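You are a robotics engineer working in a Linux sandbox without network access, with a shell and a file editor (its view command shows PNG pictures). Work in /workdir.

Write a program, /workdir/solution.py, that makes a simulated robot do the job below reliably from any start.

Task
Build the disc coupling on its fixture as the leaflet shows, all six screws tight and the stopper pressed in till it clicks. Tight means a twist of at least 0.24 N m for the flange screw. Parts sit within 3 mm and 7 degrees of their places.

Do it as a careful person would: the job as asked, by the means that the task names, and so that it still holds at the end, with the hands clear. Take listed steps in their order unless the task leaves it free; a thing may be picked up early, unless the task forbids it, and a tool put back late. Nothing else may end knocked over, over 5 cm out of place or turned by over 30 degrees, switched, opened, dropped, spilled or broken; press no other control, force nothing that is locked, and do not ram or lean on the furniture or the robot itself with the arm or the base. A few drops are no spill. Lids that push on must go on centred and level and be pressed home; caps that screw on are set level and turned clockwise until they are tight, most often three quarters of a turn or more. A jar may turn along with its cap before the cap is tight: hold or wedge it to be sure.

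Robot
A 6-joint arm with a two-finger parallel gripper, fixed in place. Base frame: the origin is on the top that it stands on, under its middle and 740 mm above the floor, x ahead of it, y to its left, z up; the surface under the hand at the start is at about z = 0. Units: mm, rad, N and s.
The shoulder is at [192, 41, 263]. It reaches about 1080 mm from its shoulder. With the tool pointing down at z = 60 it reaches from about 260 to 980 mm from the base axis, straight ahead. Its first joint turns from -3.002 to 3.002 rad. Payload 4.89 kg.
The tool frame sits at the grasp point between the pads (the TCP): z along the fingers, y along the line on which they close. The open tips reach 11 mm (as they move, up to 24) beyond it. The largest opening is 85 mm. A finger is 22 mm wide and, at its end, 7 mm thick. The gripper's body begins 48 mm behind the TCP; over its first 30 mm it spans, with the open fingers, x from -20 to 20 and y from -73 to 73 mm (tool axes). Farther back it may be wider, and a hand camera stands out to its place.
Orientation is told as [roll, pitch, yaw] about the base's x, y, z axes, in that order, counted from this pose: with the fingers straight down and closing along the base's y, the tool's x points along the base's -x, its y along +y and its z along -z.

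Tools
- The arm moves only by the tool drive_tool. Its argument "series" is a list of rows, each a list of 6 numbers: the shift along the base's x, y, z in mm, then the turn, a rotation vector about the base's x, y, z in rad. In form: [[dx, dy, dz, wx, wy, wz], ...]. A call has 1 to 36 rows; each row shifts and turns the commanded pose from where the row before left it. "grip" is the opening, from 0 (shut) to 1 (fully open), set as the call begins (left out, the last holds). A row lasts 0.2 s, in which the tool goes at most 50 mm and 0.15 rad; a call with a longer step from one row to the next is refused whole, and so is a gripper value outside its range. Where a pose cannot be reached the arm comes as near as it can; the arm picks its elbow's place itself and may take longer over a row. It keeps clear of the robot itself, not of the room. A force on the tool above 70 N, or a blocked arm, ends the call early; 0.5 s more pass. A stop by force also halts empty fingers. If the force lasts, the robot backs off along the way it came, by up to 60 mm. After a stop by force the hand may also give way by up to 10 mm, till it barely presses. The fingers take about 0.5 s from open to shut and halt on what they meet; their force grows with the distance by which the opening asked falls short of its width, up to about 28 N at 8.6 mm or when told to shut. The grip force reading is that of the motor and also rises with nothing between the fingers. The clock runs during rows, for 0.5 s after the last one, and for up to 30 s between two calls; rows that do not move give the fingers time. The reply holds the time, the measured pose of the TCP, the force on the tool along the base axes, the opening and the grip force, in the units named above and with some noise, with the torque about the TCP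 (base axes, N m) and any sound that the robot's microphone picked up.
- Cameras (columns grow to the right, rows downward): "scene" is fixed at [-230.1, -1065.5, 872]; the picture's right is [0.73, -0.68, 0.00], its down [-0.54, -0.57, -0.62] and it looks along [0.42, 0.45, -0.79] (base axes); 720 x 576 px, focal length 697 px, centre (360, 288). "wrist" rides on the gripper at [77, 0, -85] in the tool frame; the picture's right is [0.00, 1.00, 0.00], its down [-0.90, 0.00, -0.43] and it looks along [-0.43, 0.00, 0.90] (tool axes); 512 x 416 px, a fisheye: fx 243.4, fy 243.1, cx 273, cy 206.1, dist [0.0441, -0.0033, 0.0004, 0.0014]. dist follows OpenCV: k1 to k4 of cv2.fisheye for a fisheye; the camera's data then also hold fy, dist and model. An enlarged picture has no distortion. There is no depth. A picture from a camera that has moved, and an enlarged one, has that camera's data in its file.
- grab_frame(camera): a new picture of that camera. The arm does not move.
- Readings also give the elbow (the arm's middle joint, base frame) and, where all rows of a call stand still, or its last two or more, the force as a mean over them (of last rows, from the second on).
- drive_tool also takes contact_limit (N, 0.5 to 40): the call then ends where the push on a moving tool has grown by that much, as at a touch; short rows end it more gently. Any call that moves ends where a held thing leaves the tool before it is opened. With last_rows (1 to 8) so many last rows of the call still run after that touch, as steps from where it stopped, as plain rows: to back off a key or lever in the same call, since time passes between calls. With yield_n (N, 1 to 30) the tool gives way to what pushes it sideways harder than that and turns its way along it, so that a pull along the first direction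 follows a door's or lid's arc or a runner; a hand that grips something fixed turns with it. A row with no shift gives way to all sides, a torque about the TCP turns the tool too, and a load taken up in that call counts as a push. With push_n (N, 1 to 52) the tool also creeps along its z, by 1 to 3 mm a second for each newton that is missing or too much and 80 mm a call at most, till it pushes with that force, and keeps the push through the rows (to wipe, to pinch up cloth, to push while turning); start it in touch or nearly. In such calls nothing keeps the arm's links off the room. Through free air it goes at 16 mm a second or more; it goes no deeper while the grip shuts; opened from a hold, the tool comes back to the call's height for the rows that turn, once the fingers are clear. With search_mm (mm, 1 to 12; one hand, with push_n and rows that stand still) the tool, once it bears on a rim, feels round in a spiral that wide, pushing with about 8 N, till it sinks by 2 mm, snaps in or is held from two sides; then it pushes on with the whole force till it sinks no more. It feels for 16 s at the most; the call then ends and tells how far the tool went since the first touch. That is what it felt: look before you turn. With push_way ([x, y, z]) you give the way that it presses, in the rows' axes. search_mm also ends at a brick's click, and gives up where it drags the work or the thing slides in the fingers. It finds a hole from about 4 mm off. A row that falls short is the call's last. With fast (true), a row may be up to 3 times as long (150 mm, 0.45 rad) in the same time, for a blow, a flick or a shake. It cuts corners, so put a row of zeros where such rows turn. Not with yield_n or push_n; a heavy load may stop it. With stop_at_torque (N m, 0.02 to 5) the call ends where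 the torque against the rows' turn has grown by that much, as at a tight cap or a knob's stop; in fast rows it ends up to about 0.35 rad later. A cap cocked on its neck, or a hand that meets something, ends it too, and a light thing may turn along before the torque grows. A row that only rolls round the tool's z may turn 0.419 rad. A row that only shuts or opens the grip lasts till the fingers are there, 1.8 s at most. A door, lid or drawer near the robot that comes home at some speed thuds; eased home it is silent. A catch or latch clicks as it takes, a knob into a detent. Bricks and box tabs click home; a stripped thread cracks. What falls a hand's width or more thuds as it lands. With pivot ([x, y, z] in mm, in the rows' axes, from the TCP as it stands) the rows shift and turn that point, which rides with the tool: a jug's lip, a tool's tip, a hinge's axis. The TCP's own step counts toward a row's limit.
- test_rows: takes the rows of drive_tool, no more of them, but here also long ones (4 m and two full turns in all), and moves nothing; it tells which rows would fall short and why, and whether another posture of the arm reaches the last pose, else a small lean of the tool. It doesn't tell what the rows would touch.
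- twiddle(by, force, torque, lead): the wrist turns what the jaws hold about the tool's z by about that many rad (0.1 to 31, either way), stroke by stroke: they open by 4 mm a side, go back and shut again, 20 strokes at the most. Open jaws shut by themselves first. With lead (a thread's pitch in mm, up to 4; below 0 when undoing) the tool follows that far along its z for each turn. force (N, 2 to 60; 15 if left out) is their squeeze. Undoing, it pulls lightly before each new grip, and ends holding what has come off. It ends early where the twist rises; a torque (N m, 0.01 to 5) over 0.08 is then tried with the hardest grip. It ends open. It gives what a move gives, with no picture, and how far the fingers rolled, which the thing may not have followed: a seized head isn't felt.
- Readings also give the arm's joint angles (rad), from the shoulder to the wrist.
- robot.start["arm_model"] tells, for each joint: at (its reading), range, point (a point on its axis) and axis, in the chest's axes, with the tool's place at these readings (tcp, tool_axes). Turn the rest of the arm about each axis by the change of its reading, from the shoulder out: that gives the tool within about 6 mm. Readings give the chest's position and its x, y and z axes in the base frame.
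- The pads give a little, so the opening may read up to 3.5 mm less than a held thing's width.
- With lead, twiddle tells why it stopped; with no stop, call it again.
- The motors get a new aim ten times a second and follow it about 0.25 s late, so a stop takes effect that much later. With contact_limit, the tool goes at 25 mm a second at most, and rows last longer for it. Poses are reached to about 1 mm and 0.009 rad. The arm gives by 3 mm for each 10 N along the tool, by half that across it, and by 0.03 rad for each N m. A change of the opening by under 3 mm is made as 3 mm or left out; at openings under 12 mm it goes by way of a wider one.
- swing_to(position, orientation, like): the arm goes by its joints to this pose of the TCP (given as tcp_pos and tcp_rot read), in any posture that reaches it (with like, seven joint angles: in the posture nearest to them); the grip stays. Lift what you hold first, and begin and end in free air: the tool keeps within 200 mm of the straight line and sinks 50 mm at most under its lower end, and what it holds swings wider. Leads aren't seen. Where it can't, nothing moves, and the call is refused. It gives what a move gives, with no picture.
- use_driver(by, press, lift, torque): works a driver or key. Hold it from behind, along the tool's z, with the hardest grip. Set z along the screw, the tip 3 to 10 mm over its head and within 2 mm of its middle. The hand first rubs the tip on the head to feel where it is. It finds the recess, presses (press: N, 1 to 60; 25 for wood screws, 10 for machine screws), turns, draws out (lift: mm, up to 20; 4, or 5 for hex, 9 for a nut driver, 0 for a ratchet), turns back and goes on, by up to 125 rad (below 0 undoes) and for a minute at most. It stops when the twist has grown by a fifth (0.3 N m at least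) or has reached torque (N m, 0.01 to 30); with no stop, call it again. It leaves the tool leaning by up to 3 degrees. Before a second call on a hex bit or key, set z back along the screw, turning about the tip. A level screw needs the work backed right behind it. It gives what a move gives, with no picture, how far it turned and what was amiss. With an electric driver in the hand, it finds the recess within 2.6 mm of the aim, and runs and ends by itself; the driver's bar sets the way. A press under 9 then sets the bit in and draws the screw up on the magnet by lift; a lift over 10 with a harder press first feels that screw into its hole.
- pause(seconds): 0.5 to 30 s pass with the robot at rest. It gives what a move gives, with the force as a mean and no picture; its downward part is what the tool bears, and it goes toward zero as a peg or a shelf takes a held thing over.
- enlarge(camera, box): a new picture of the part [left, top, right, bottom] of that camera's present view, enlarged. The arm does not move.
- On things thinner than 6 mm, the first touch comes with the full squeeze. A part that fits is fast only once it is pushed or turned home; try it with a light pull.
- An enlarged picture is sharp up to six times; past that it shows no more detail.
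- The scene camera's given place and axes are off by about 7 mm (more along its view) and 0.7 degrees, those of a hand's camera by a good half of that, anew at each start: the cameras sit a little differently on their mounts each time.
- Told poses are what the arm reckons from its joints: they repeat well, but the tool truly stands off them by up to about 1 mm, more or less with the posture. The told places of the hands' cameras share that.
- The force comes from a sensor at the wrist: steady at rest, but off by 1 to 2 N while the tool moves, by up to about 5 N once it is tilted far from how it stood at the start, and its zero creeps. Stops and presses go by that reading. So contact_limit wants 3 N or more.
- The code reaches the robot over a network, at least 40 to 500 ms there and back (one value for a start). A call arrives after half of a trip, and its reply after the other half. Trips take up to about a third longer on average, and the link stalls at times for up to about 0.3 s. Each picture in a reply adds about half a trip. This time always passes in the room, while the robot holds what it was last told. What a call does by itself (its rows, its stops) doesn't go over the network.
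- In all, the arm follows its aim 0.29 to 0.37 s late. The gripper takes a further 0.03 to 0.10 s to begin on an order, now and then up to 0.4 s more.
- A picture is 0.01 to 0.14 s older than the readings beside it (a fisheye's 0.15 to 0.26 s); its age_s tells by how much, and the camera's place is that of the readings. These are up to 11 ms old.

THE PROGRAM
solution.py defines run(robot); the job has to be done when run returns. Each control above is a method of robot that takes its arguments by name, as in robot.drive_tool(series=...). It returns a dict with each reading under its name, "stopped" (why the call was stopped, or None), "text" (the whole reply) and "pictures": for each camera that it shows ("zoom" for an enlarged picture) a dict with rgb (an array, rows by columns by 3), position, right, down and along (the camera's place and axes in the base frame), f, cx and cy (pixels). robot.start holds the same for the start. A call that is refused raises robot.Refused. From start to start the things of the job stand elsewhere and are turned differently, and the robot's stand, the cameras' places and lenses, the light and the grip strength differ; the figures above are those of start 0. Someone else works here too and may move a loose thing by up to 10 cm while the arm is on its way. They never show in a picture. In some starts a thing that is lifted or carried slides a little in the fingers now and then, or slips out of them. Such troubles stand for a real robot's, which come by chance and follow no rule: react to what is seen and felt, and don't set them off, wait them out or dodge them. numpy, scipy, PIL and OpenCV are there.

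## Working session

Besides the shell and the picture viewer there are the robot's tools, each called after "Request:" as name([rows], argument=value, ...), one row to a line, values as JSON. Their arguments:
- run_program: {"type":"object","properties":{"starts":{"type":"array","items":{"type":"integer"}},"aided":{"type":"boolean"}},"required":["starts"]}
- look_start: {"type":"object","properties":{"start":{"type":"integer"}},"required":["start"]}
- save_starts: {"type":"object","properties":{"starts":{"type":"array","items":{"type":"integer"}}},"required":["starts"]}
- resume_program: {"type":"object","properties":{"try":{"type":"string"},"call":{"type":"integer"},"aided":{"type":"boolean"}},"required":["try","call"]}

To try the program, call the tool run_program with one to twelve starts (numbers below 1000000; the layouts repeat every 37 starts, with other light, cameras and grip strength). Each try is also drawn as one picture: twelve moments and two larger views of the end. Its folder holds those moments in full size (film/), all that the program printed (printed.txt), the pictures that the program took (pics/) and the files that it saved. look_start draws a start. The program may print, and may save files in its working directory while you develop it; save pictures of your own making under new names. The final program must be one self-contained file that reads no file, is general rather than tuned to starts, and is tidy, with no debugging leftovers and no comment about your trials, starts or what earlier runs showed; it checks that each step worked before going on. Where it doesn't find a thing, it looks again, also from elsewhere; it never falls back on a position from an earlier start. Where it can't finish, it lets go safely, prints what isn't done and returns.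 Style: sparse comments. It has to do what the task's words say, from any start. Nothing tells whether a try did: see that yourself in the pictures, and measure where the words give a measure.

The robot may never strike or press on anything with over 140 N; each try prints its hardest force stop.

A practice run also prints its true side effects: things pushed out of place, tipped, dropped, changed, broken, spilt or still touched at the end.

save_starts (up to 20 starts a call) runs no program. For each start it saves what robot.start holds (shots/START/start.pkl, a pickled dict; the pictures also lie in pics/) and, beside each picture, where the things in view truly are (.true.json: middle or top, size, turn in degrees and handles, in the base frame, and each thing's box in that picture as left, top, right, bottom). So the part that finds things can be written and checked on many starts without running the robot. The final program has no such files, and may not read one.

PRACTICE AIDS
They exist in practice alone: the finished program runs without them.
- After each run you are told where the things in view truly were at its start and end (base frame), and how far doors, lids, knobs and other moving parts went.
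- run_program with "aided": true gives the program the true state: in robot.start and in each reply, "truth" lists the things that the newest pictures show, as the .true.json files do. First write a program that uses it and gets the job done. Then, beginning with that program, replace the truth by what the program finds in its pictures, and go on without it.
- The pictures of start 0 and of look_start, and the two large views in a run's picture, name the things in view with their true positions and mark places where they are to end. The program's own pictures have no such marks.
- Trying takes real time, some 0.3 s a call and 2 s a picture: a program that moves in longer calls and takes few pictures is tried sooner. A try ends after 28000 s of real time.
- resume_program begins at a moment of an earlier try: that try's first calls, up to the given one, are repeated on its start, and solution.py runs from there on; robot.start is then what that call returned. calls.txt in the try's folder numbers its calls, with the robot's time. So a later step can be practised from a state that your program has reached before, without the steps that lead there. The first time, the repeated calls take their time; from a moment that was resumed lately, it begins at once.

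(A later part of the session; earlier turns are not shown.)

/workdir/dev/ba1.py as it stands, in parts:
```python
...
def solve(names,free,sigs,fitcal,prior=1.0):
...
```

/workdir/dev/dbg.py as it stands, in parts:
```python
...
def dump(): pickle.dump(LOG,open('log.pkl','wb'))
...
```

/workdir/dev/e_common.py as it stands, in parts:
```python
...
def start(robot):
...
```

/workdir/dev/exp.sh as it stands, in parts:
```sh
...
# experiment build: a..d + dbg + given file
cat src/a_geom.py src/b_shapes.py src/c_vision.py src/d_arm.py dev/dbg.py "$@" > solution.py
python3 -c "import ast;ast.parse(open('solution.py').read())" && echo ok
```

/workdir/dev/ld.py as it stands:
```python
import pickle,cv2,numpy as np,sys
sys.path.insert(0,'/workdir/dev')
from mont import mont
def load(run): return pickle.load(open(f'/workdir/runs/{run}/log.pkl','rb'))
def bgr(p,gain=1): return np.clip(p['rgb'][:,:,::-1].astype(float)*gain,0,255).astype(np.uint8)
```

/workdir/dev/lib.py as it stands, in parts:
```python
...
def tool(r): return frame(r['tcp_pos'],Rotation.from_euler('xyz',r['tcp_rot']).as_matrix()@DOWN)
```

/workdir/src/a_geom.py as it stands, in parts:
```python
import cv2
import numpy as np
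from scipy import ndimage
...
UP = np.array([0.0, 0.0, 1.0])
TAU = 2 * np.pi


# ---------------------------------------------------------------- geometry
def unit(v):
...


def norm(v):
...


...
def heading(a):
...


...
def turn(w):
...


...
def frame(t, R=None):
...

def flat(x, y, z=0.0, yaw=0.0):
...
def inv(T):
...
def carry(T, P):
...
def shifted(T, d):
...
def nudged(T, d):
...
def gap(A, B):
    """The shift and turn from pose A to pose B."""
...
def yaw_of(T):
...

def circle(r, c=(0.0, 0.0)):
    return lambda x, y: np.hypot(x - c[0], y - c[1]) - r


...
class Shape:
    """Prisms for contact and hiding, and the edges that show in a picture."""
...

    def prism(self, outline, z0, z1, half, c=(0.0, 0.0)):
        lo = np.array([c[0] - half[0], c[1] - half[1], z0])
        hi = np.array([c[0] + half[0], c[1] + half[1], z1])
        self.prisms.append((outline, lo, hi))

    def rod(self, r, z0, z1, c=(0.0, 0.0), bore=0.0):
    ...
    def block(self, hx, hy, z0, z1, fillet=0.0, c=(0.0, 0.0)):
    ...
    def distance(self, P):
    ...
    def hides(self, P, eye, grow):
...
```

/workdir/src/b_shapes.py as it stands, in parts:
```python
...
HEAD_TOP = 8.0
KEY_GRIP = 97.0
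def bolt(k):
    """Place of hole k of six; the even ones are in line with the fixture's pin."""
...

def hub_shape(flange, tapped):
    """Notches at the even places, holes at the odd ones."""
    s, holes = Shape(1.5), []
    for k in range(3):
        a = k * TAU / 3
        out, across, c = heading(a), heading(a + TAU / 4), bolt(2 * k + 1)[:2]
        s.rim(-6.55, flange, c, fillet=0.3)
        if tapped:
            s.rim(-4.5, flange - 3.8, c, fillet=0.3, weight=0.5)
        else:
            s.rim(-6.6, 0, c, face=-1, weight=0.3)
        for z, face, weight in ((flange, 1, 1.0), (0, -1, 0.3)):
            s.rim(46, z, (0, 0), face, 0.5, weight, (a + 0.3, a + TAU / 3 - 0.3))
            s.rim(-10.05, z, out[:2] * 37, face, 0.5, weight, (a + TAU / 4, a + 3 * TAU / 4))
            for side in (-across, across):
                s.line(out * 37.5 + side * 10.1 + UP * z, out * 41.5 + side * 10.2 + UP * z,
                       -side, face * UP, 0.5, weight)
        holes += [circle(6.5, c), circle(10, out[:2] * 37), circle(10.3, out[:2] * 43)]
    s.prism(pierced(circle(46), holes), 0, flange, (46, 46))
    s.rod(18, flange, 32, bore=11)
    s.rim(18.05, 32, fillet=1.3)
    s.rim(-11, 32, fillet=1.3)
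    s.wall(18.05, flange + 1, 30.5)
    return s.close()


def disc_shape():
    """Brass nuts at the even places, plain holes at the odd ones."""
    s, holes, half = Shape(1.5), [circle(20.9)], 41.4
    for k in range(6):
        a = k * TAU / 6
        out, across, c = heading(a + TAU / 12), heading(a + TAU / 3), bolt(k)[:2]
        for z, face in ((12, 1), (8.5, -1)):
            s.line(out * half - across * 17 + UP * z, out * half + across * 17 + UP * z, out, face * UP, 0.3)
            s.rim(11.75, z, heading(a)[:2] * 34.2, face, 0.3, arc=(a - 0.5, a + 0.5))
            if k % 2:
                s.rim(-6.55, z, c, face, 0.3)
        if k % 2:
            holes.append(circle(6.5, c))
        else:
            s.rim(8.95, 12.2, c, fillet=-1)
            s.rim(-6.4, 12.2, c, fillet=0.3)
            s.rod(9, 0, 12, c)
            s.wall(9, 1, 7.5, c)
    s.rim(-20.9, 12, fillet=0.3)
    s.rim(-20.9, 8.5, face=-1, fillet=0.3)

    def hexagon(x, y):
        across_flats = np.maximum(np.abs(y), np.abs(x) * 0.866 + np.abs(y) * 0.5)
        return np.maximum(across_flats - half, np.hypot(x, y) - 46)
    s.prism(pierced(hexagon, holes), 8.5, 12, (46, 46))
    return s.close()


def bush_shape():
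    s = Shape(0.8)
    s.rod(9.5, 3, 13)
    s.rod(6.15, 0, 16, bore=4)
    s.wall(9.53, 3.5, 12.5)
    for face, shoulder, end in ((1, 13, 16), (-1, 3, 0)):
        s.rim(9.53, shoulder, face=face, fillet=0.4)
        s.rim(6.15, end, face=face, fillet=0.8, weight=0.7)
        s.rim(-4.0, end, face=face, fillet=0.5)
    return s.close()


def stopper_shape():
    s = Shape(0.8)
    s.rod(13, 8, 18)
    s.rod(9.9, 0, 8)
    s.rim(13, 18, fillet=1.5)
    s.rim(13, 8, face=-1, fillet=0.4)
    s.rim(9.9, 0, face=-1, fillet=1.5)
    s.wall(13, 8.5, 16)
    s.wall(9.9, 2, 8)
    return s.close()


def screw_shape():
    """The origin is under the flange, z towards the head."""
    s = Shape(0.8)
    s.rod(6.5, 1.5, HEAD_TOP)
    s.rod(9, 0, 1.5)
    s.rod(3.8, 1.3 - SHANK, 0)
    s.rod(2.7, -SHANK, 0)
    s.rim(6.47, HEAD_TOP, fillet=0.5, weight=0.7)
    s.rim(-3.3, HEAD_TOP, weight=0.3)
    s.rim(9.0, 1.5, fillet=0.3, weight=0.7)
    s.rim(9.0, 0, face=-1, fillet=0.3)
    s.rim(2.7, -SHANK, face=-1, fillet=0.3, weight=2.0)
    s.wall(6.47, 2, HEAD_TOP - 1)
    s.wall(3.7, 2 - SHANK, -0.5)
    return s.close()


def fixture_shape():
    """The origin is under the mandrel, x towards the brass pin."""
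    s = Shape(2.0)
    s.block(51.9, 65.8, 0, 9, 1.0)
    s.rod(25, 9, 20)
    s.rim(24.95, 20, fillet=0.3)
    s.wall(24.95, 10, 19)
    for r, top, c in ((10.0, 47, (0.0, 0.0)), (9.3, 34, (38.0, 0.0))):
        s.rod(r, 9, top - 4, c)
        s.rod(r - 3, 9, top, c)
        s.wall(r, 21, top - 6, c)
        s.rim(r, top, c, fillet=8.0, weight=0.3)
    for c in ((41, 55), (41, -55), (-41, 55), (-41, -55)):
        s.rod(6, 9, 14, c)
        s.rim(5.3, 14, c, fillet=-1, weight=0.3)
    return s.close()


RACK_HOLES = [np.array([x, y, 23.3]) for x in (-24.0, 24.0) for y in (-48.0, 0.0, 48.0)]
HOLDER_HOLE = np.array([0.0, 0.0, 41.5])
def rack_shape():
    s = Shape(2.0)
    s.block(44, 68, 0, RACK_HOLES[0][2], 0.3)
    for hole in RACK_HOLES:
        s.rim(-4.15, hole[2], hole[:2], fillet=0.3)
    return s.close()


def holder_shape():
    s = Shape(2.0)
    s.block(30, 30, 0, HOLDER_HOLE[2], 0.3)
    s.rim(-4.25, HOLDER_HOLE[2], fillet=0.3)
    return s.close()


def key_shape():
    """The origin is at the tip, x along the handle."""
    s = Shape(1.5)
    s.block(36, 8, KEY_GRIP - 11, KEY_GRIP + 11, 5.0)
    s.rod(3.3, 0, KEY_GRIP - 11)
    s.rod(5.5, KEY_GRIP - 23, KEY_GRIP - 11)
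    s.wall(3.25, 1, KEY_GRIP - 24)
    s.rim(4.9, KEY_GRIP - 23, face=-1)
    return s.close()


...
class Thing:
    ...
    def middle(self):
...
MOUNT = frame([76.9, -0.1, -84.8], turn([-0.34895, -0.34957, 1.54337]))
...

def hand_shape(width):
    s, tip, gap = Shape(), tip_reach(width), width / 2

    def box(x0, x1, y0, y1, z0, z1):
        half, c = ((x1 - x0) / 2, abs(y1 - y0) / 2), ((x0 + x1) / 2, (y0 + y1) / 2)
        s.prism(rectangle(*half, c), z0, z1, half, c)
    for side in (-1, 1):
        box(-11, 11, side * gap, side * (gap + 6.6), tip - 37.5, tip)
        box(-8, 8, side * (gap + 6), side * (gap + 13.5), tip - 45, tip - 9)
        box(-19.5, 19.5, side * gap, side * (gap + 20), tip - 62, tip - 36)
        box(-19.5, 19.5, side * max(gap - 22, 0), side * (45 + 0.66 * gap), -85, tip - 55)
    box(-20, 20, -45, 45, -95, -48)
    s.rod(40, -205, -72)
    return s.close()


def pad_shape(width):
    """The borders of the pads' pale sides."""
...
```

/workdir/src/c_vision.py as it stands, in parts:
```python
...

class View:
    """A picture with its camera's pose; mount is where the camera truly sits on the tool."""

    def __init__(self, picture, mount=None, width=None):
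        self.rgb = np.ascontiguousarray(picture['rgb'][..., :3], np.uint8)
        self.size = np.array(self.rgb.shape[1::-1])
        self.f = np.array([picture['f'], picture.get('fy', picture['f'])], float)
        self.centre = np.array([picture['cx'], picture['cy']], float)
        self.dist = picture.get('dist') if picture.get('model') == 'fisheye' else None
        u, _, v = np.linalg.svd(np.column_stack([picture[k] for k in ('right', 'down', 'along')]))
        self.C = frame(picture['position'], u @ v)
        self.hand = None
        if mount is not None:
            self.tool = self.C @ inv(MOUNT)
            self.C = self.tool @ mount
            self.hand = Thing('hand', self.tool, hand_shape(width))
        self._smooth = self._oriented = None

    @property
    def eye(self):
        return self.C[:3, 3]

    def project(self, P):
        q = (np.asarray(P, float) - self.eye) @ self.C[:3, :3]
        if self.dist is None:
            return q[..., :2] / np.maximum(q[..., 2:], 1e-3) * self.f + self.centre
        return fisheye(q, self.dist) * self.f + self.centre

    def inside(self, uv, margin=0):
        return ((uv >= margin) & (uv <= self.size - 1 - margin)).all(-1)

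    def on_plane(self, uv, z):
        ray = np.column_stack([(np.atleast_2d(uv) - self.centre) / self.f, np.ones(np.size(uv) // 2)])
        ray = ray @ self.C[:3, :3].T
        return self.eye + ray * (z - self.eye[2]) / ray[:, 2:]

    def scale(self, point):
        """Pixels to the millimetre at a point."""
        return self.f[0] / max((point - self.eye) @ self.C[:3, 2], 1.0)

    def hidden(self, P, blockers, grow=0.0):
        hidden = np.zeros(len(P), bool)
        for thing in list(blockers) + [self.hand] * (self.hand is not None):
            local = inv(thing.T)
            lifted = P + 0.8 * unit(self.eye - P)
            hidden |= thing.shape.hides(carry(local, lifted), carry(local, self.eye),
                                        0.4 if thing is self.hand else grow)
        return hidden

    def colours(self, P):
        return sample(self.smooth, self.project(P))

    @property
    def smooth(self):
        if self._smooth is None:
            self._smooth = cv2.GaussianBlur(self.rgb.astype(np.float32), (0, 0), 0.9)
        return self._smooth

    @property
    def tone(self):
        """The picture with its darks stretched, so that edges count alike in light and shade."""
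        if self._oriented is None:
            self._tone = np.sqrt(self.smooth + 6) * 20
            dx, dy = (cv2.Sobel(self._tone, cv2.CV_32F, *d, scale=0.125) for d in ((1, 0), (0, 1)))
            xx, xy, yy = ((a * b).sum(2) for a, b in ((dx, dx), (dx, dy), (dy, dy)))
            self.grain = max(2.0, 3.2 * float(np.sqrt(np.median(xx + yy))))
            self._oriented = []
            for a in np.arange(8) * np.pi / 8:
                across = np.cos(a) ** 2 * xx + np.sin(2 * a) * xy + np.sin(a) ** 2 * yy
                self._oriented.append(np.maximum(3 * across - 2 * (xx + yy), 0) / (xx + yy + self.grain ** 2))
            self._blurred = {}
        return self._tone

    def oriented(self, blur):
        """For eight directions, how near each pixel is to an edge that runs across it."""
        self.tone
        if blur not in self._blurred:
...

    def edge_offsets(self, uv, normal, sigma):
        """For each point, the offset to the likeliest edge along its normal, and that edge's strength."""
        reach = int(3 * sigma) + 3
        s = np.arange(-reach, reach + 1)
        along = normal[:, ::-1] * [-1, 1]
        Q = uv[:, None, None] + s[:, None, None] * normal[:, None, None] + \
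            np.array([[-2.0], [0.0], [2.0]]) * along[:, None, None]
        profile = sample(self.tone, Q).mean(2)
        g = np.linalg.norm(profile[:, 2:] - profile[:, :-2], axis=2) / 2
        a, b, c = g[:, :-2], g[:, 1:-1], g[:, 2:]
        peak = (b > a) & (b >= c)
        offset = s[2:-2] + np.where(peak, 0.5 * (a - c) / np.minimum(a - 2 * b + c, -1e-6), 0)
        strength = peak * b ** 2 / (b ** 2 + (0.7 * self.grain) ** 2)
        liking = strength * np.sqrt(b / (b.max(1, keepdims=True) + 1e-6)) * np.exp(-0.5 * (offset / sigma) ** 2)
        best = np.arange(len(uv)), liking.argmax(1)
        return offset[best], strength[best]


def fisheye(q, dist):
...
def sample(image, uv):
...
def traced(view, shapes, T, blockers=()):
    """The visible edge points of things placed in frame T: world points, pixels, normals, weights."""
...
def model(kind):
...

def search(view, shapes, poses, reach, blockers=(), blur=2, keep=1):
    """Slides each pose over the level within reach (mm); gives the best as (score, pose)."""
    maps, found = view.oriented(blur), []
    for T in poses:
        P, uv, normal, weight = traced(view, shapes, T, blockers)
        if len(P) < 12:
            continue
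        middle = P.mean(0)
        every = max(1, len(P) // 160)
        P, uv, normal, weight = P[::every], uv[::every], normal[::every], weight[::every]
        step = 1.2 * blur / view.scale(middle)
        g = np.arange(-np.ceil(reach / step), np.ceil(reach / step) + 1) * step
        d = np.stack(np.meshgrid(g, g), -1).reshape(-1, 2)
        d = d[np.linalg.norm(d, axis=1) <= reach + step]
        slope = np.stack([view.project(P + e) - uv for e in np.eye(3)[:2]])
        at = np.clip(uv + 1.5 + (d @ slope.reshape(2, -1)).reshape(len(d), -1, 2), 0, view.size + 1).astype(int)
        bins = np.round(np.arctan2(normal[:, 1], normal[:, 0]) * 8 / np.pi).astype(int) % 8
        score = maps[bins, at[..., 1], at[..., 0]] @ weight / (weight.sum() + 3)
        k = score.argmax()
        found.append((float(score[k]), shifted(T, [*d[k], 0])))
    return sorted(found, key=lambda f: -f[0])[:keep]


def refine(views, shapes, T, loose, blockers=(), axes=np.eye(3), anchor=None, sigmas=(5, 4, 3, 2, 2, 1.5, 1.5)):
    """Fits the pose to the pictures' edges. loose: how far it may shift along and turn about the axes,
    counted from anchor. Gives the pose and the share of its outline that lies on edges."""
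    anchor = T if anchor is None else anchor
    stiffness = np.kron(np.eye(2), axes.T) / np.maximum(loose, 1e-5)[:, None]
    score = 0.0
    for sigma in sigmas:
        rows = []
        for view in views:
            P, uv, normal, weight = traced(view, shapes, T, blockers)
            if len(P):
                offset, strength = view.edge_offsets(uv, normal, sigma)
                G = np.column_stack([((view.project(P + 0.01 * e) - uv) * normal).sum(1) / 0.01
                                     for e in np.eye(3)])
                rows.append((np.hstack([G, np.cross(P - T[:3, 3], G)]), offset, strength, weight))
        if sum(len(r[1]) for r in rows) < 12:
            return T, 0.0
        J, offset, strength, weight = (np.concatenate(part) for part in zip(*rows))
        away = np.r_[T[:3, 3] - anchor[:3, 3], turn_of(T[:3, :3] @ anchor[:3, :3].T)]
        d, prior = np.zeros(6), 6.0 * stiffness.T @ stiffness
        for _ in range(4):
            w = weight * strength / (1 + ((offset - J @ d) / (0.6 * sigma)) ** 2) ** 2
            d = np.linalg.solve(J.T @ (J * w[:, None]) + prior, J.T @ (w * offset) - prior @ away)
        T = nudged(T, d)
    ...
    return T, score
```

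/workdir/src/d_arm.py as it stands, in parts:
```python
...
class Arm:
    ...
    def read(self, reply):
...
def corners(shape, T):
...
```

View /workdir/v/a.png

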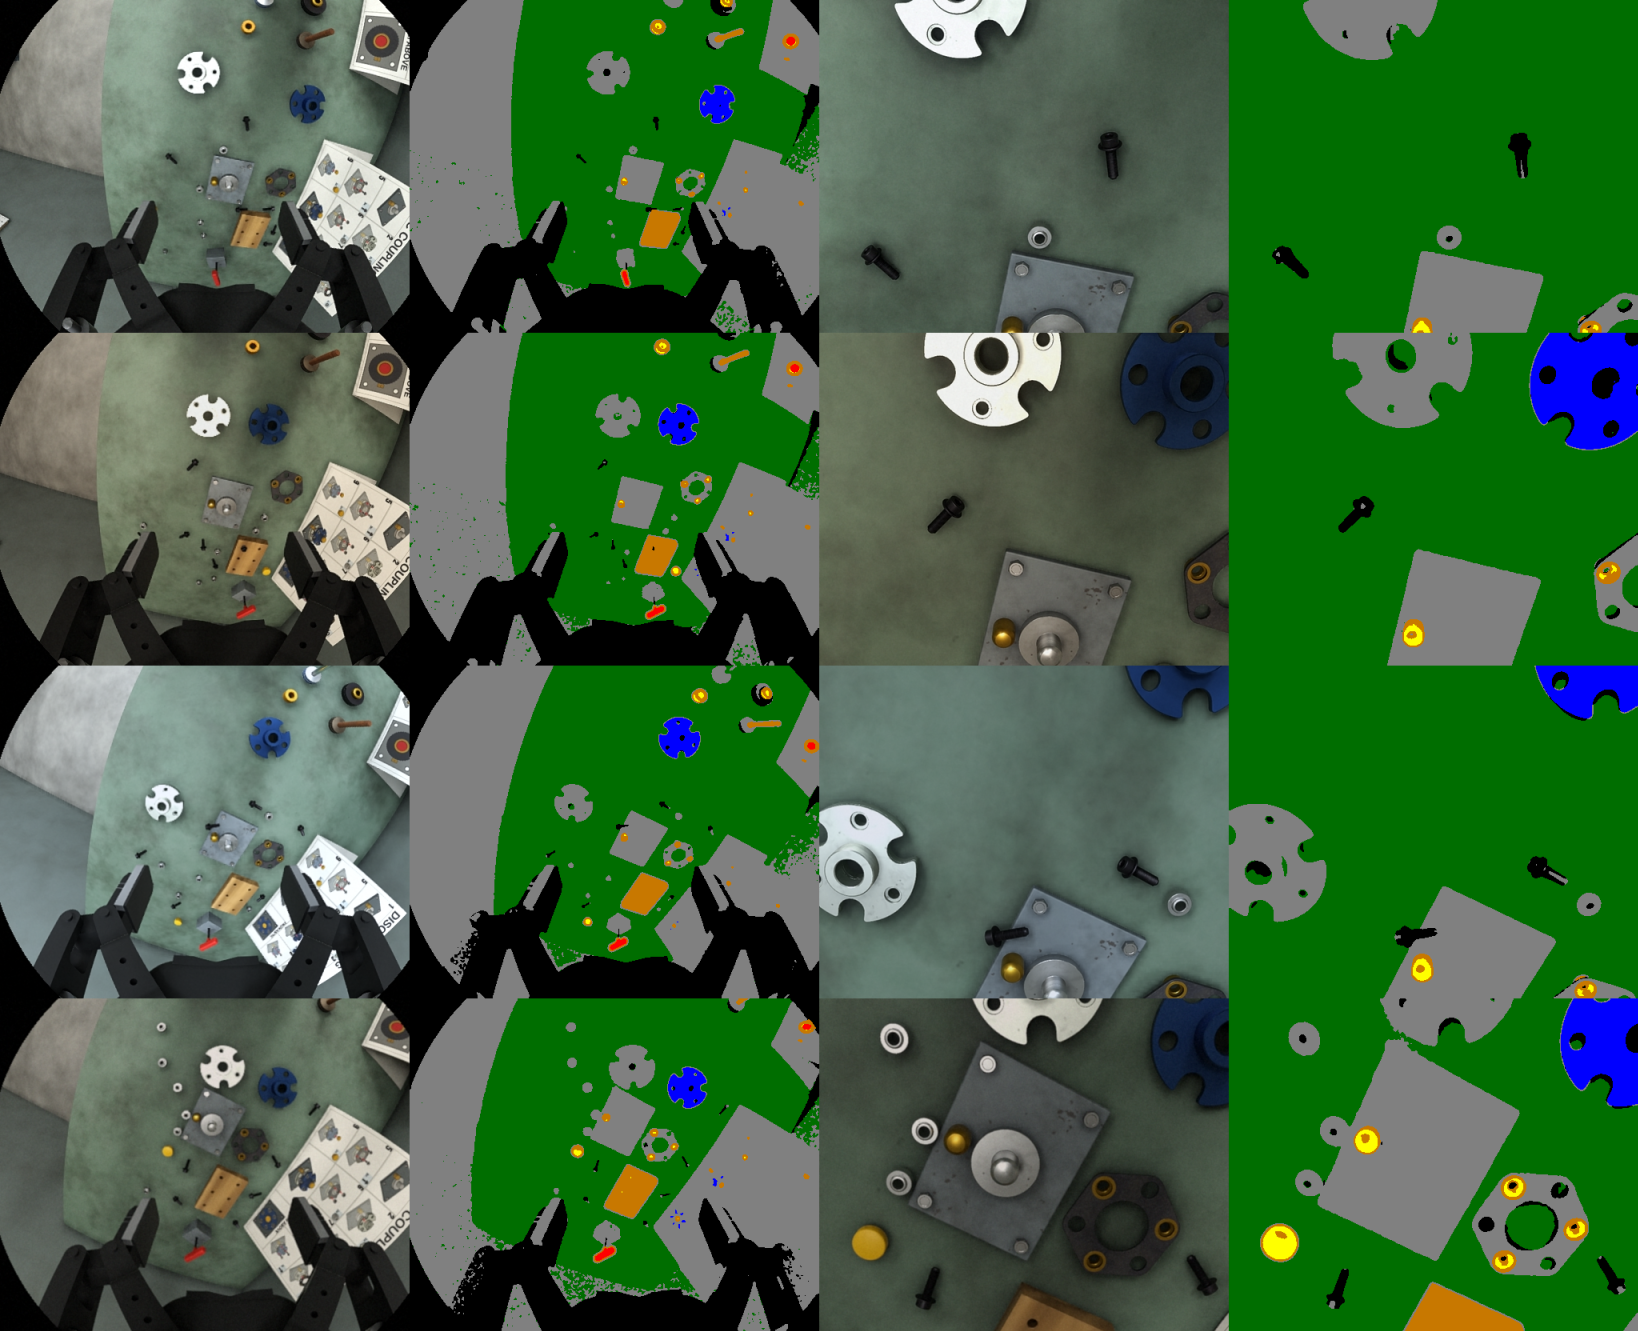

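```bash
cd /workdir; python3 - <<'E'
import re
s=open('src/c_vision.py').read()
s=s.replace('''class View:
    """A picture with its camera's pose; mount is where the camera truly sits on the tool."""

    def __init__(self, picture, mount=None, width=None):
        self.rgb = np.ascontiguousarray(picture['rgb'][..., :3], np.uint8)
        self.size = np.array(self.rgb.shape[1::-1])
        self.f = np.array([picture['f'], picture.get('fy', picture['f'])], float)
        self.centre = np.array([picture['cx'], picture['cy']], float)
        self.dist = picture.get('dist') if picture.get('model') == 'fisheye' else None
        u, _, v = np.linalg.svd(np.column_stack([picture[k] for k in ('right', 'down', 'along')]))
        self.C = frame(picture['position'], u @ v)
        self.hand = None
        if mount is not None:
            self.tool = self.C @ inv(MOUNT)
            self.C = self.tool @ mount
            self.hand = Thing('hand', self.tool, hand_shape(width))
        self._smooth = self._oriented = None

    @property
    def eye(self):
        return self.C[:3, 3]

    def project(self, P):
        q = (np.asarray(P, float) - self.eye) @ self.C[:3, :3]
        if self.dist is None:
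            return q[..., :2] / np.maximum(q[..., 2:], 1e-3) * self.f + self.centre
        return fisheye(q, self.dist) * self.f + self.centre
''','''UNSEEN, MAT, GREY, DARK, WARM, BLUE, RED = range(7)


class View:
    """An enlarged wrist picture; mount is where the camera truly sits on the tool."""

    def __init__(self, picture, mount, width):
        self.rgb = np.ascontiguousarray(picture['rgb'][..., :3], np.uint8)
        self.size = np.array(self.rgb.shape[1::-1])
        self.f = float(picture['f'])
        self.centre = np.array([picture['cx'], picture['cy']], float)
        u, _, v = np.linalg.svd(np.column_stack([picture[k] for k in ('right', 'down', 'along')]))
        self.tool = frame(picture['position'], u @ v) @ inv(MOUNT)
        self.C, self.width = self.tool @ mount, width
        self.hand = Thing('hand', self.tool, hand_shape(width))
        self._maps = {}

    @property
    def eye(self):
        return self.C[:3, 3]

    def project(self, P):
        q = (np.asarray(P, float) - self.eye) @ self.C[:3, :3]
        return q[..., :2] / np.maximum(q[..., 2:], 1e-3) * self.f + self.centre
''')
a=s.index('    def on_plane(self');b=s.index('    def edge_offsets')
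s=s[:a]+'''    def scale(self, point):
        """Pixels to the millimetre at a point."""
        return self.f / max((point - self.eye) @ self.C[:3, 2], 1.0)

    def hidden(self, P, blockers):
        hidden = np.zeros(len(P), bool)
        lifted = P + 0.8 * unit(self.eye - P)
        for thing in [*blockers, self.hand]:
            local = inv(thing.T)
            hidden |= thing.shape.hides(carry(local, lifted), carry(local, self.eye), 0.4 * (thing is self.hand))
        return hidden

    @cached_property
    def labels(self):
        """The colour class of each pixel, judged against the green mat."""
        L = np.log(cv2.GaussianBlur(self.rgb.astype(np.float32), (0, 0), 1.5) + 6)
        green, warm, value = L[..., 1] - (L[..., 0] + L[..., 2]) / 2, L[..., 0] - L[..., 2], L.mean(2)
        mat = (green > 0.11) & (green < 0.25) & (np.abs(warm) < 0.3)
        green0, warm0, value0 = (np.median(x[mat]) for x in (green, warm, value)) if mat.mean() > 0.03 \\
            else (0.15, 0.0, np.median(value))
        return np.select([green < -0.4, warm > warm0 + 0.5, warm < warm0 - 0.5, value < value0 - 0.9,
                          (np.abs(green - green0) < 0.42 * green0) & (np.abs(warm - warm0) < 0.2)],
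                         [RED, WARM, BLUE, DARK, MAT], GREY).astype(np.uint8)

    def labels_at(self, P, blockers=()):
        uv = self.project(P)
        seen = self.inside(uv) & ~self.hidden(P, blockers)
        u, v = np.round(uv * seen[:, None]).astype(int).T
        return self.labels[v, u] * seen

    @cached_property
    def tone(self):
        """The picture with its darks stretched, so that edges count alike in light and shade."""
        return np.sqrt(cv2.GaussianBlur(self.rgb.astype(np.float32), (0, 0), 0.9) + 6) * 20

    def slopes(self):
        dx, dy = (cv2.Sobel(self.tone, cv2.CV_32F, *d, scale=0.125) for d in ((1, 0), (0, 1)))
        return [(a * b).sum(2) for a, b in ((dx, dx), (dx, dy), (dy, dy))]

    @cached_property
    def grain(self):
        xx, _, yy = self.slopes()
        return max(2.0, 3.2 * float(np.sqrt(np.median(xx + yy))))

    def oriented(self, blur):
        """For eight directions, how near each pixel is to an edge that runs across it."""
        if blur not in self._maps:
            (xx, xy, yy), maps = self.slopes(), []
            for a in np.arange(8) * np.pi / 8:
                across = xx * float(np.cos(a) ** 2) + xy * float(np.sin(2 * a)) + yy * float(np.sin(a) ** 2)
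                edge = cv2.blur(np.maximum(3 * across - 2 * (xx + yy), 0) / (xx + yy + self.grain ** 2), (3, 3))
                edge = cv2.dilate(edge, np.ones((2 * blur + 1,) * 2, np.uint8))
                maps.append((cv2.GaussianBlur(edge, (0, 0), 0.5 + 0.6 * blur) * 255).astype(np.uint8))
            self._maps[blur] = np.pad(np.stack(maps), ((0, 0), (1, 1), (1, 1)))
        return self._maps[blur]

'''+s[b:]
s=s.replace("@ weight / (weight.sum() + 3)\n        k = score","@ weight / (weight.sum() + 3) / 255\n        k = score")
a=s.index('def refine(')
s=s[:a]+'''def measured(view, shapes, T, blockers, sigma):
    """Edge points, their pixels' slopes to a shift, and the offsets, strengths and weights of the edges found."""
    P, uv, normal, weight = traced(view, shapes, T, blockers)
    G = np.column_stack([((view.project(P + 0.01 * e) - uv) * normal).sum(1) / 0.01 for e in np.eye(3)])
    return (P, G, *view.edge_offsets(uv, normal, sigma), weight)


def solved(rows, prior, away, sigma):
    """One robust least-squares step, and the share of the outline that then lies on edges."""
    J, offset, strength, weight = (np.concatenate(part) for part in zip(*rows))
    d = np.zeros(len(away))
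    for _ in range(4):
        w = weight * strength / (1 + ((offset - J @ d) / (0.6 * sigma)) ** 2) ** 2
        d = np.linalg.solve(J.T @ (J * w[:, None]) + prior, J.T @ (w * offset) - prior @ away)
    return d, float(weight @ (strength * (np.abs(offset - J @ d) < 2.0)) / (weight.sum() + 3))


def refine(views, shapes, T, loose, blockers=(), axes=np.eye(3), anchor=None, sigmas=(5, 4, 3, 2, 2, 1.5, 1.5)):
    """Fits the pose to the pictures' edges; loose is how far it may shift along and turn about the axes."""
    anchor = T if anchor is None else anchor
    stiffness = np.kron(np.eye(2), axes.T) / np.maximum(loose, 1e-5)[:, None]
    score = 0.0
    for sigma in sigmas:
        rows = [(np.hstack([G, np.cross(P - T[:3, 3], G)]), *rest)
                for P, G, *rest in (measured(view, shapes, T, blockers, sigma) for view in views)]
        if sum(len(row[1]) for row in rows) < 12:
            return T, 0.0
        d, score = solved(rows, 6.0 * stiffness.T @ stiffness, gap(anchor, T), sigma)
        T = nudged(T, d)
    return T, score


def calibrated(mount, pad_views, sights, sigmas):
    """The camera's mount that best explains the finger pads and the (thing, views) pairs on the table."""
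    loose = np.r_[[4.0] * 3, [0.008] * 3, [100.0, 100.0, 1.0] * len(sights)]
    for sigma in sigmas:
        pairs = [(view, -1, Thing('pads', view.tool, pad_shape(view.width))) for view in pad_views]
        pairs += [(view, k, thing) for k, (thing, views) in enumerate(sights) for view in views]
        rows = []
        for view, k, thing in pairs:
            view.C = view.tool @ mount
            P, G, offset, strength, weight = measured(view, [thing], np.eye(4), (), sigma)
            J, R = np.zeros((len(P), len(loose))), view.tool[:3, :3]
            J[:, :6] = -np.hstack([G @ R, np.cross(P - view.eye, G) @ R])
            if k >= 0:
                J[:, 6 + 3 * k:9 + 3 * k] = np.column_stack([G[:, :2], np.cross(P - thing.T[:3, 3], G)[:, 2]])
            rows.append((J, offset, strength, weight))
        away = np.r_[gap(MOUNT, mount), np.zeros(len(loose) - 6)]
        d, score = solved(rows, np.diag(6.0 / loose ** 2), away, sigma)
        mount = nudged(mount, d[:6])
        for (thing, _), (x, y, yaw) in zip(sights, d[6:].reshape(-1, 3)):
            thing.T = nudged(thing.T, np.array([x, y, 0, 0, 0, yaw]))
    return mount, score
'''
s=s.replace("        profile = sample(self.tone, Q).mean(2)\n","        profile = sample(self.tone, Q).mean(2)\n")
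s=s.replace("        hidden |= thing.shape.hides(carry(local, lifted), carry(local, self.eye), 0.4 * (thing is self.hand))","        hidden |= thing.shape.hides(carry(local, lifted), carry(local, self.eye), 0.4 * (thing is self.hand))")
open('src/c_vision.py','w').write(s)
s=open('src/a_geom.py').read()
s=s.replace("import cv2\n","from functools import cached_property, lru_cache\n\nimport cv2\n",1)
open('src/a_geom.py','w').write(s)
E
cat > dev/t12.py <<'E'
from lib import *
import time
for s in (4,7,12,13,15,16,20,23,27,28,29,30):
    L=load('018_start%d'%s);t0=time.time()
    V=[View(p,MOUNT,r['width']) for t,r,p in L if t=='pad']
    v=V[0];sh=[Thing('pads',np.eye(4),pad_shape(v.width))]
    sc,T=max((search(v,sh,[shifted(v.tool,UP*dz)],12,blur=3)[0] for dz in (-9,-6,-3,0,3,6,9)),key=lambda f:f[0])
    m=inv(T)@v.C
    m1,s1=calibrated(m,V[:1],[],(6,4,3,2))
    m2,s2=calibrated(m1,[V[0],V[2]],[],(6,4,3,2,1.5,1.5))
    m3,s3=calibrated(m1,V,[],(6,4,3,2,1.5,1.5))
    print(s,'%.2f'%sc,gap(MOUNT,m)[:3],'%.2f'%s2,gap(MOUNT,m2)*[1,1,1,1e3,1e3,1e3],'%.2f'%s3,gap(MOUNT,m3)*[1,1,1,1e3,1e3,1e3],'%.1fs'%(time.time()-t0))
E
cd dev; python3 t12.py
```

```text
4 0.84 [ 0.978 -3.658 -0.001] 0.96 [ 0.887 -3.28  -0.531  3.21   0.804  0.974] 0.97 [ 0.889 -3.277 -0.884  3.37   2.096  0.896] 0.2s
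7 0.83 [ 6.618  0.371 -5.999] 0.96 [ 6.941  0.864 -5.533  5.74  -1.012 -2.285] 0.97 [ 6.951  0.887 -5.69   5.97  -0.131 -2.327] 0.2sTraceback (most recent call last):
  File "/workdir/dev/t12.py", line 7, in <module>
    sc,T=max((search(v,sh,[shifted(v.tool,UP*dz)],12,blur=3)[0] for dz in (-9,-6,-3,0,3,6,9)),key=lambda f:f[0])
         ~~~^^^^^^^^^^^^^^^^^^^^^^^^^^^^^^^^^^^^^^^^^^^^^^^^^^^^^^^^^^^^^^^^^^^^^^^^^^^^^^^^^^^^^^^^^^^^^^^^^^^^
  File "/workdir/dev/t12.py", line 7, in <genexpr>
    sc,T=max((search(v,sh,[shifted(v.tool,UP*dz)],12,blur=3)[0] for dz in (-9,-6,-3,0,3,6,9)),key=lambda f:f[0])
              ~~~~~~~~~~~~~~~~~~~~~~~~~~~~~~~~~~~~~~~~~~~~~~^^^
IndexError: list index out of range
```

```bash
cd /workdir/dev; cat > t13.py <<'E'
from lib import *
L=load('018_start12')
for t,r,p in L:
    if t=='pad':
        v=View(p,MOUNT,r['width']);print(r['width'],r['tcp_pos'],v.tool[:3,3],v.f,v.centre,v.rgb.shape)
        sh=[Thing('pads',np.eye(4),pad_shape(v.width))]
        print([len(traced(v,sh,shifted(v.tool,UP*dz))[0]) for dz in (-9,-6,-3,0,3,6,9)])
E
python3 t13.py
```

```text
20.8 [190.7, -829.3, 360.2] [ 190.708 -828.906  360.5  ] 1130.5 [253.2   5. ] (512, 512, 3)
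[118, 106, 94, 82, 0, 0, 0]
50.1 [190.7, -829.3, 360.2] [ 190.708 -828.909  360.504] 605.5 [254.3  94.7] (512, 512, 3)
[122, 116, 104, 92, 0, 0, 0]
84.8 [190.7, -829.3, 360.2] [ 190.708 -828.909  360.504] 321.6 [254.6 117.3] (512, 512, 3)
[126, 118, 112, 102, 0, 0, 0]
```

```bash
cd /workdir; python3 - <<'E'
s=open('src/c_vision.py').read()
s=s.replace('''def search(view, shapes, poses, reach, blockers=(), blur=2, keep=1):
    """Slides each pose over the level within reach (mm); gives the best as (score, pose)."""
    maps, found = view.oriented(blur), []''','''def search(view, shapes, poses, reach, blockers=(), blur=2, keep=1, ways=np.eye(3)[:2]):
    """Slides each pose along two ways within reach (mm); gives the best as (score, pose)."""
    maps, found = view.oriented(blur), [(0.0, poses[0])]''')
s=s.replace("for e in np.eye(3)[:2]])\n        at","for e in ways])\n        at").replace("shifted(T, [*d[k], 0])","shifted(T, d[k] @ ways)")
open('src/c_vision.py','w').write(s)
E
cd dev; sed -i 's/sc,T=max.*/sc,T=search(v,sh,[v.tool@frame(UP*dz) for dz in (-9,-6,-3,0,3,6,9)],12,blur=3,ways=v.tool[:3,:2].T)[0]/' t12.py; python3 t12.py
```

```text
4 0.84 [ 0.725 -3.627 -0.   ] 0.96 [ 0.887 -3.281 -0.531  3.209  0.808  0.974] 0.97 [ 0.889 -3.277 -0.884  3.372  2.098  0.898] 0.2s
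7 0.83 [ 6.742  0.375 -6.   ] 0.96 [ 6.941  0.863 -5.533  5.731 -1.012 -2.287] 0.97 [ 6.951  0.886 -5.689  5.967 -0.14  -2.327] 0.2s
12 0.82 [-2.125 -0.     6.   ] 0.97 [-1.481  0.505  5.665  3.181 -3.441  0.875] 0.98 [-1.563  0.257  4.939  0.853  0.357 -0.053] 0.2s
13 0.85 [ 1.468 -0.734 -3.   ] 0.96 [ 1.327 -0.718 -3.537 -0.296  2.827  2.042] 0.97 [ 1.341 -0.686 -3.658 -0.126  3.112  2.334] 0.2s
15 0.83 [ 5.302 -0.379 -6.   ] 0.97 [ 4.841 -0.633 -4.902  0.724  3.684 -2.583] 0.96 [ 4.805 -0.674 -4.852  0.318  3.642 -2.768] 0.2s
16 0.77 [ 0.    -3.499  9.   ] 0.94 [ 0.31  -3.792  1.848 -1.618 -3.134 -1.401] 0.93 [ 0.371 -3.627  1.417 -0.338 -1.74  -0.794] 0.2s
20 0.79 [-1.792  4.659  3.   ] 0.90 [-1.544  4.397 -2.256 -3.927 -2.723 -0.276] 0.91 [-1.521  4.363 -2.285 -4.203 -2.912 -0.428] 0.2s
23 0.81 [ 0.369 -4.061 -0.   ] 0.97 [ 0.503 -3.516  0.591  3.035 -3.223  1.308] 0.97 [ 0.527 -3.628  0.043  2.218 -1.03   0.828] 0.2s
27 0.81 [-3.33 -0.37 -0.  ] 0.95 [-3.307 -0.599  0.087  2.053 -0.854 -3.865] 0.96 [-3.366 -0.637  0.245  1.638 -1.266 -3.921] 0.2s
28 0.78 [ 1.451 -1.813 -0.   ] 0.93 [ 2.251 -1.725 -0.882  1.792 -3.862  1.128] 0.80 [ 2.505 -1.593 -2.112  3.033 -0.976 -0.067] 0.2s
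29 0.81 [1.85 1.11 0.  ] 0.96 [ 0.95   1.107 -0.124  0.601  6.068 -2.419] 0.97 [ 1.029  1.059 -0.095 -0.858  4.098 -1.833] 0.2s
30 0.82 [-3.213  1.428  9.   ] 0.94 [-3.389  1.216  8.353  1.082 -0.543 -6.278] 0.95 [-3.328  1.205  8.885  1.612 -0.304 -7.189] 0.1s
```

```bash
cd /workdir; python3 - <<'E'
s=open('src/b_shapes.py').read()
# colour marks
s=s.replace('''def hub_shape(flange, tapped):
    """Notches at the even places, holes at the odd ones."""
    s, holes = Shape(1.5), []''','''def hub_shape(flange, tapped):
    """Notches at the even places, holes at the odd ones."""
    s, holes = Shape(1.5), []
    s.mark(ring(23, flange), GREY if tapped else BLUE)''')
s=s.replace('''    s, holes, half = Shape(1.5), [circle(20.9)], 41.4
''','''    s, holes, half = Shape(1.5), [circle(20.9)], 41.4
    s.mark(np.vstack([ring(7.6, 12.2) + bolt(k) for k in (0, 2, 4)]), WARM)
''')
s=s.replace('''    s.rod(9.5, 3, 13)
''','''    s.mark(ring(7.8, 13), GREY)
    s.rod(9.5, 3, 13)
''')
s=s.replace('''    s.rod(13, 8, 18)
''','''    s.mark(np.vstack([ring(3, 18), ring(10, 18)]), WARM)
    s.rod(13, 8, 18)
''')
s=s.replace('''    s.rod(6.5, 1.5, HEAD_TOP)
''','''    s.mark(np.vstack([ring(6.5, 4), ring(3.8, -8), ring(3.8, -22), ring(5.2, HEAD_TOP)]), DARK)
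    s.rod(6.5, 1.5, HEAD_TOP)
''')
s=s.replace('''    s.block(51.9, 65.8, 0, 9, 1.0)
''','''    s.mark(ring(6.5, 34.2) + [38, 0, 0], WARM)
    s.block(51.9, 65.8, 0, 9, 1.0)
''')
s=s.replace('''    s.block(44, 68, 0, RACK_HOLES[0][2], 0.3)
''','''    s.mark(ring(35, RACK_HOLES[0][2]), WARM)
    s.block(44, 68, 0, RACK_HOLES[0][2], 0.3)
''')
s=s.replace('''    s.block(30, 30, 0, HOLDER_HOLE[2], 0.3)
''','''    s.mark(ring(24, HOLDER_HOLE[2]), GREY)
    s.block(30, 30, 0, HOLDER_HOLE[2], 0.3)
''')
s=s.replace('''    s.block(36, 8, KEY_GRIP - 11, KEY_GRIP + 11, 5.0)
''','''    s.mark(ring(1, KEY_GRIP + 11) * [30, 4, 1], RED)
    s.block(36, 8, KEY_GRIP - 11, KEY_GRIP + 11, 5.0)
''')
s=s.replace("def hand_shape(width):","@lru_cache(64)\ndef hand_shape(width):")
open('src/b_shapes.py','w').write(s)
s=open('src/a_geom.py').read()
s=s.replace("TAU = 2 * np.pi\n","TAU = 2 * np.pi\nUNSEEN, MAT, GREY, DARK, WARM, BLUE, RED = range(7)\n")
s=s.replace('''def circle(r, c''','''def ring(r, z, n=16):
    return np.array([r * heading(k * TAU / n) + z * UP for k in range(n)])


def circle(r, c''')
s=s.replace('''    def prism(self, outline''','''    def mark(self, points, colour):
        self.marks, self.colour = points, colour

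    def prism(self, outline''')
open('src/a_geom.py','w').write(s)
s=open('src/c_vision.py').read()
s=s.replace("UNSEEN, MAT, GREY, DARK, WARM, BLUE, RED = range(7)\n\n\n","")
open('src/c_vision.py','w').write(s)
E
cat > src/e_survey.py <<'E'


# ---------------------------------------------------------------- finding things

class Grid:
    """Square cells on the table."""

    def __init__(self, middle, cell, half=750.0):
        self.cell, self.n = cell, int(2 * half / cell)
        self.corner = np.array([middle[0] - half, middle[1] - half, 0.0])
        i, j = np.mgrid[:self.n, :self.n]
        self.points = self.corner + np.dstack([j, i, 0 * i]) * cell

    def thrown(self, view, image, z):
        """The image as it lies on the level z."""
        lens = np.array([[view.f, 0, view.centre[0]], [0, view.f, view.centre[1]], [0, 0, 1]])
        plane = np.column_stack([[self.cell, 0, 0], [0, self.cell, 0], self.corner + UP * z - view.eye])
        return cv2.warpPerspective(image, lens @ view.C[:3, :3].T @ plane, (self.n, self.n),
                                   flags=cv2.INTER_NEAREST | cv2.WARP_INVERSE_MAP)

    def mean(self, image, r0, r1):
        """The mean over a ring round each cell."""
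        k = int(r1 / self.cell)
        r = np.hypot(*np.mgrid[-k:k + 1, -k:k + 1]) * self.cell
        kernel = ((r >= r0) & (r <= r1)).astype(np.float32)
        return cv2.filter2D(image, -1, kernel / kernel.sum())

    def footprint(self, thing, margin, z=None):
        """The cells within margin of the thing, at level z or at any level."""
        near = np.linalg.norm((self.points - thing.middle)[..., :2], axis=2) < thing.shape.radius + margin
        top = corners(thing.shape, thing.T)[:, 2].max()
        levels = np.arange(0, top + 3, 4.0) if z is None else np.array([z])
        P = self.points[near] + levels[:, None, None] * UP
        near[near] = (thing.shape.distance(carry(inv(thing.T), P)) < margin).any(0)
        return near


def open_labels(view):
    """The labels without the part of the picture that the fingers reach into."""
    v, u = np.mgrid[:view.size[1], :view.size[0]]
    a, b, c = view.C[:3, :3].T @ view.tool[:3, :3] @ [1.0, 0.0, 0.72]
    return view.labels * (a * (u - view.centre[0]) + b * (v - view.centre[1]) + c * view.f > 0)


# colours, their level, the ring that shows them, the ring that does not, the kind's symmetry
SIGNS = {'fixture': ((GREY, WARM), 9, (0, 50), (70, 95), TAU),
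         'rack': ((WARM,), 23, (0, 42), (60, 90), TAU / 2),
         'key': ((RED,), KEY_GRIP + 5, (0, 22), (42, 55), TAU / 2),
         'holder': ((GREY, DARK, RED), 30, (0, 28), (45, 60), TAU / 4),
         'thick hub': ((GREY,), 14, (14, 44), (49, 58), TAU / 3),
         'thin hub': ((BLUE,), 8, (14, 44), (49, 58), TAU / 3),
         'disc': ((GREY, DARK, WARM), 12, (24, 40), (0, 16), TAU / 3),
         'stopper': ((WARM,), 15, (0, 11), (16, 22), 0),
         'screw': ((DARK,), 8, (0, 7), (22, 30), TAU),
         'bush': ((GREY,), 11, (4, 9), (13, 18), 0)}


def lying(point, head, tilt, height):
    """A screw's pose with the middle of its bulk over the point."""
    T = flat(point[0], point[1], height, head) @ frame([0, 0, 0], turn([0, tilt, 0]))
    return shifted(T, 3 * heading(head))


def rest_poses(kind, point, others):
    """The ways in which a thing of this kind may rest at the point."""
    period = SIGNS[kind][4]
    if kind != 'screw':
        return [flat(point[0], point[1], 5.0 * (kind == 'key'), a) for a in np.arange(0, period or 0.01, 0.08)]
    rests = [(1.36, 8.65)]
    if any(o.shape.distance(carry(inv(o.T), point + UP * 5)) < 22 for o in others if o.shape.radius > 30):
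        rests += [(1.83, 8.8), (1.0, 16.5), (1.36, 17.6)]
    return [lying(point, head, *rest) for rest in rests for head in np.arange(0, TAU, 0.2)]


def colour_share(views, thing, others):
    """The share of the thing's visible marks that have its colour."""
    marks = carry(thing.T, thing.shape.marks)
    seen = np.concatenate([view.labels_at(marks, [thing, *others]) for view in views])
    return float((seen == thing.shape.colour).sum() / max((seen > 0).sum(), 4))


def best_views(views, point, radius, count):
    """The views that show a place best, each from another spot."""
    rated, chosen = [], []
    for view in views:
        P = point + ring(radius, 0, 8)
        share = (view.inside(view.project(P), 3) & ~view.hidden(P, ())).mean()
        if share > 0.45:
            rated.append((share ** 3 * min(view.scale(point), 2.0) * unit(view.eye - point)[2] ** 3, view))
    for _, view in sorted(rated, key=lambda r: -r[0]):
        if all(norm(view.eye - other.eye) > 20 for other in chosen):
            chosen.append(view)
    return chosen[:count]


def fitted(views, kind, poses, reach, others, loose):
    """The best fit of edges and colour that starts from these poses, as (score, thing)."""
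    fits = []
    for _, T in search(views[0], model(kind), poses, reach, others, blur=3 if reach > 15 else 2, keep=4):
        T, score = refine(views, model(kind), T, np.array(loose), others)
        thing = Thing(kind, T)
        fits.append((score * min(1.0, 0.2 + 1.3 * colour_share(views, thing, others)), thing))
    return max(fits, key=lambda fit: fit[0])


def find(kind, views, grid, known, tries):
    """Things of a kind among those not yet known, the best first, as (score, thing)."""
    colours, level, inner, outer, _ = SIGNS[kind]
    labels = np.array([grid.thrown(view, view.open_labels, level) for view in views])
    share = (np.isin(labels, colours).sum(0) / np.maximum((labels > 0).sum(0), 1)).astype(np.float32)
    for thing in known:
        if kind != 'screw' or thing.kind not in ('fixture', 'rack'):
            share[grid.footprint(thing, 1.5, min(level, thing.shape.hi[2] - 1))] = 0
    response = grid.mean(share, *inner) - grid.mean(share, *outer)
    found = []
    for _ in range(tries):
        at = np.unravel_index(response.argmax(), response.shape)
        point = grid.points[at]
        if response[at] < 0.15:
            break
        response[np.linalg.norm(grid.points - point, axis=2) < max(inner[1] + 4, 18)] = 0
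        near = [t for t in known if norm(t.middle - point) < t.shape.radius + 130]
        chosen = best_views(views, point + UP * level, inner[1] + 14, 3)
        if chosen:
            loose = [9, 9, 4, 0.25, 0.25, 0.3] if kind == 'screw' else [9, 9, 0.3, 0.003, 0.003, 0.3]
            found.append(fitted(chosen, kind, rest_poses(kind, point, near), 6 + 0.35 * inner[1], near, loose))
    return sorted(found, key=lambda fit: -fit[0])
E
python3 - <<'E'
s=open('/workdir/src/e_survey.py').read()
a=s.index('def open_labels');b=s.index('# colours, their')
s=s[:a]+s[b:]
open('/workdir/src/e_survey.py','w').write(s)
s=open('/workdir/src/c_vision.py').read()
s=s.replace('''    def labels_at(''','''    @cached_property
    def open_labels(self):
        """The labels without the part of the picture that the open fingers reach into."""
        v, u = np.mgrid[:self.size[1], :self.size[0]]
        a, b, c = MOUNT[:3, :3].T @ [1.0, 0.0, 0.66]
        return self.labels * (a * (u - self.centre[0]) + b * (v - self.centre[1]) + c * self.f > 0)

    def labels_at(''')
open('/workdir/src/c_vision.py','w').write(s)
E
cat >> dev/lib.py <<'E'
import json,time
def truth(s): return json.load(open(f'/workdir/shots/{s%37}/pics/000_scene.true.json'))['things']
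def hitpoint(s):
    p=pickle.load(open(f'/workdir/shots/{s}/start.pkl','rb'))['pictures']['scene'];return p['position']-np.array(p['along'])*p['position'][2]/p['along'][2]
NAMES={'thick lobed hub':'thick hub','thin lobed hub':'thin hub','flex disc':'disc','spacer bush':'bush','flange screw':'screw','bore stopper':'stopper'}
E
cat > dev/t14.py <<'E'
from lib import *
for s in map(int,sys.argv[1:]):
    L=load('018_start%d'%s);t0=time.time()
    V=[View(p,MOUNT,r['width']) for t,r,p in L if t=='pad']
    v=V[0];sh=[Thing('pads',np.eye(4),pad_shape(v.width))]
    sc,T=search(v,sh,[v.tool@frame(UP*dz) for dz in (-9,-6,-3,0,3,6,9)],12,blur=3,ways=v.tool[:3,:2].T)[0]
    m,s1=calibrated(inv(T)@v.C,V[:1],[],(6,4,3,2))
    m,s1=calibrated(m,V,[],(6,4,3,2))
    W=[View(p,m,85) for t,r,p in L if t.startswith('tile')]
    g=Grid(hitpoint(s),2.5);known=[];tr=truth(s)
    print('START',s,gap(MOUNT,m)*[1,1,1,1e3,1e3,1e3])
    for kind,n,tries in (('fixture',1,4),('rack',1,2),('key',1,3),('holder',1,6),('thick hub',1,4),('thin hub',1,2),('disc',1,4),('stopper',1,6),('screw',6,16),('bush',6,16)):
        f=find(kind,W,g,known,tries);line=''
        for k,(sc,t) in enumerate(f[:n+2]):
            c=[norm((t.middle-x['centre'])[:2]) for x in tr if NAMES[x['name']]==kind]
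            line+=(' | ' if k==n else ' ')+'%.2f'%sc+('(%.1f)'%min(c) if c else '(%.0f,%.0f,%.1f)'%(*t.T[:2,3],np.degrees(yaw_of(t.T))))
        print('  %-9s %4.1fs'%(kind,time.time()-t0),line)
        known+=[t for sc,t in f[:n]]
        if kind=='rack':
            m,s1=calibrated(m,V,[(t,best_views(W,t.middle,60,7)) for t in known],(5,4,3,2,2,1.5,1.5))
            for v in W: v.C=v.tool@m
            print('  cal',gap(MOUNT,m)*[1,1,1,1e3,1e3,1e3],'%.2f'%s1)
    pickle.dump((m,[(t.kind,t.T) for t in known]),open('/workdir/runs/018_start%d/found.pkl'%s,'wb'))
E
cd dev; (python3 t14.py 13 > /tmp/o1 2>&1 &  python3 t14.py 16 > /tmp/o2 2>&1; wait); cat /tmp/o1 /tmp/o2
```

```text
START 13 [ 1.259 -0.605 -3.883  0.071  4.228  3.086]
  fixture    3.5s  0.71(261,-549,-179.7) | 0.28(359,-711,-176.9) 0.05(-43,-118,90.4)
  rack       4.5s  0.91(363,-704,0.4) | 0.51(362,-656,179.5)
  cal [ 0.966 -0.004 -3.746  1.828  6.542  8.711] 0.92
  key        6.0s  0.76(363,-837,92.0) | 0.75(363,-837,91.7) 0.46(364,-850,91.8)
  holder     7.1s  0.80(363,-837,91.8) | 0.60(246,-27,0.0) 0.37(92,-416,21.7)
  thick hub  9.0s  0.86(1.2) | 0.49(304.6) 0.31(598.2)
  thin hub  10.2s  0.92(0.9) | 0.26(379.2)
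  disc      11.7s  0.80(1.0) | 0.05(112.6)
  stopper   12.4s  0.94(0.6) | 0.65(601.1) 0.60(722.2)
  screw     16.7s  0.89(0.6) 0.88(0.7) 0.87(1.4) 0.87(1.1) 0.86(0.9) 0.86(1.0) | 0.56(452.5) 0.56(393.7)
  bush      18.3s  0.82(0.9) 0.82(1.5) 0.81(1.4) 0.79(1.0) 0.73(1.1) 0.71(0.7) | 0.63(457.3) 0.51(299.6)
START 16 [ 0.428 -3.807  1.569 -1.598 -2.771 -1.598]
  fixture    3.5s  0.91(537,-169,-135.0) | 0.28(725,-205,-134.9) 0.05(805,-811,135.1)
  rack       4.5s  0.98(719,-207,45.1) | 0.97(719,-207,45.0)
  cal [ 0.272 -3.961  1.969 -3.879 -0.303 -1.15 ] 0.94
  key        5.6s  0.77(831,-315,114.2) | 0.44(178,327,45.1) 0.40(172,361,135.5)
  holder     6.7s  0.89(831,-315,23.8) | 0.46(158,208,45.1) 0.43(442,-116,24.3)
  thick hub  8.4s  0.90(1.9) | 0.51(186.6) 0.39(440.8)
  thin hub   9.6s  0.91(1.6) | 0.19(337.9)
  disc      11.0s  0.82(1.6) | 0.05(116.3)
  stopper   11.7s  0.93(1.5) | 0.63(608.8) 0.56(472.3)
  screw     15.1s  0.95(1.7) 0.91(1.8) 0.89(1.3) 0.89(1.3) 0.86(1.2) 0.85(1.1) | 0.67(426.3) 0.56(241.9)
  bush      16.7s  0.87(1.7) 0.81(1.0) 0.80(1.6) 0.78(0.9) 0.78(1.4) 0.78(1.6) | 0.59(498.9) 0.58(440.1)
```

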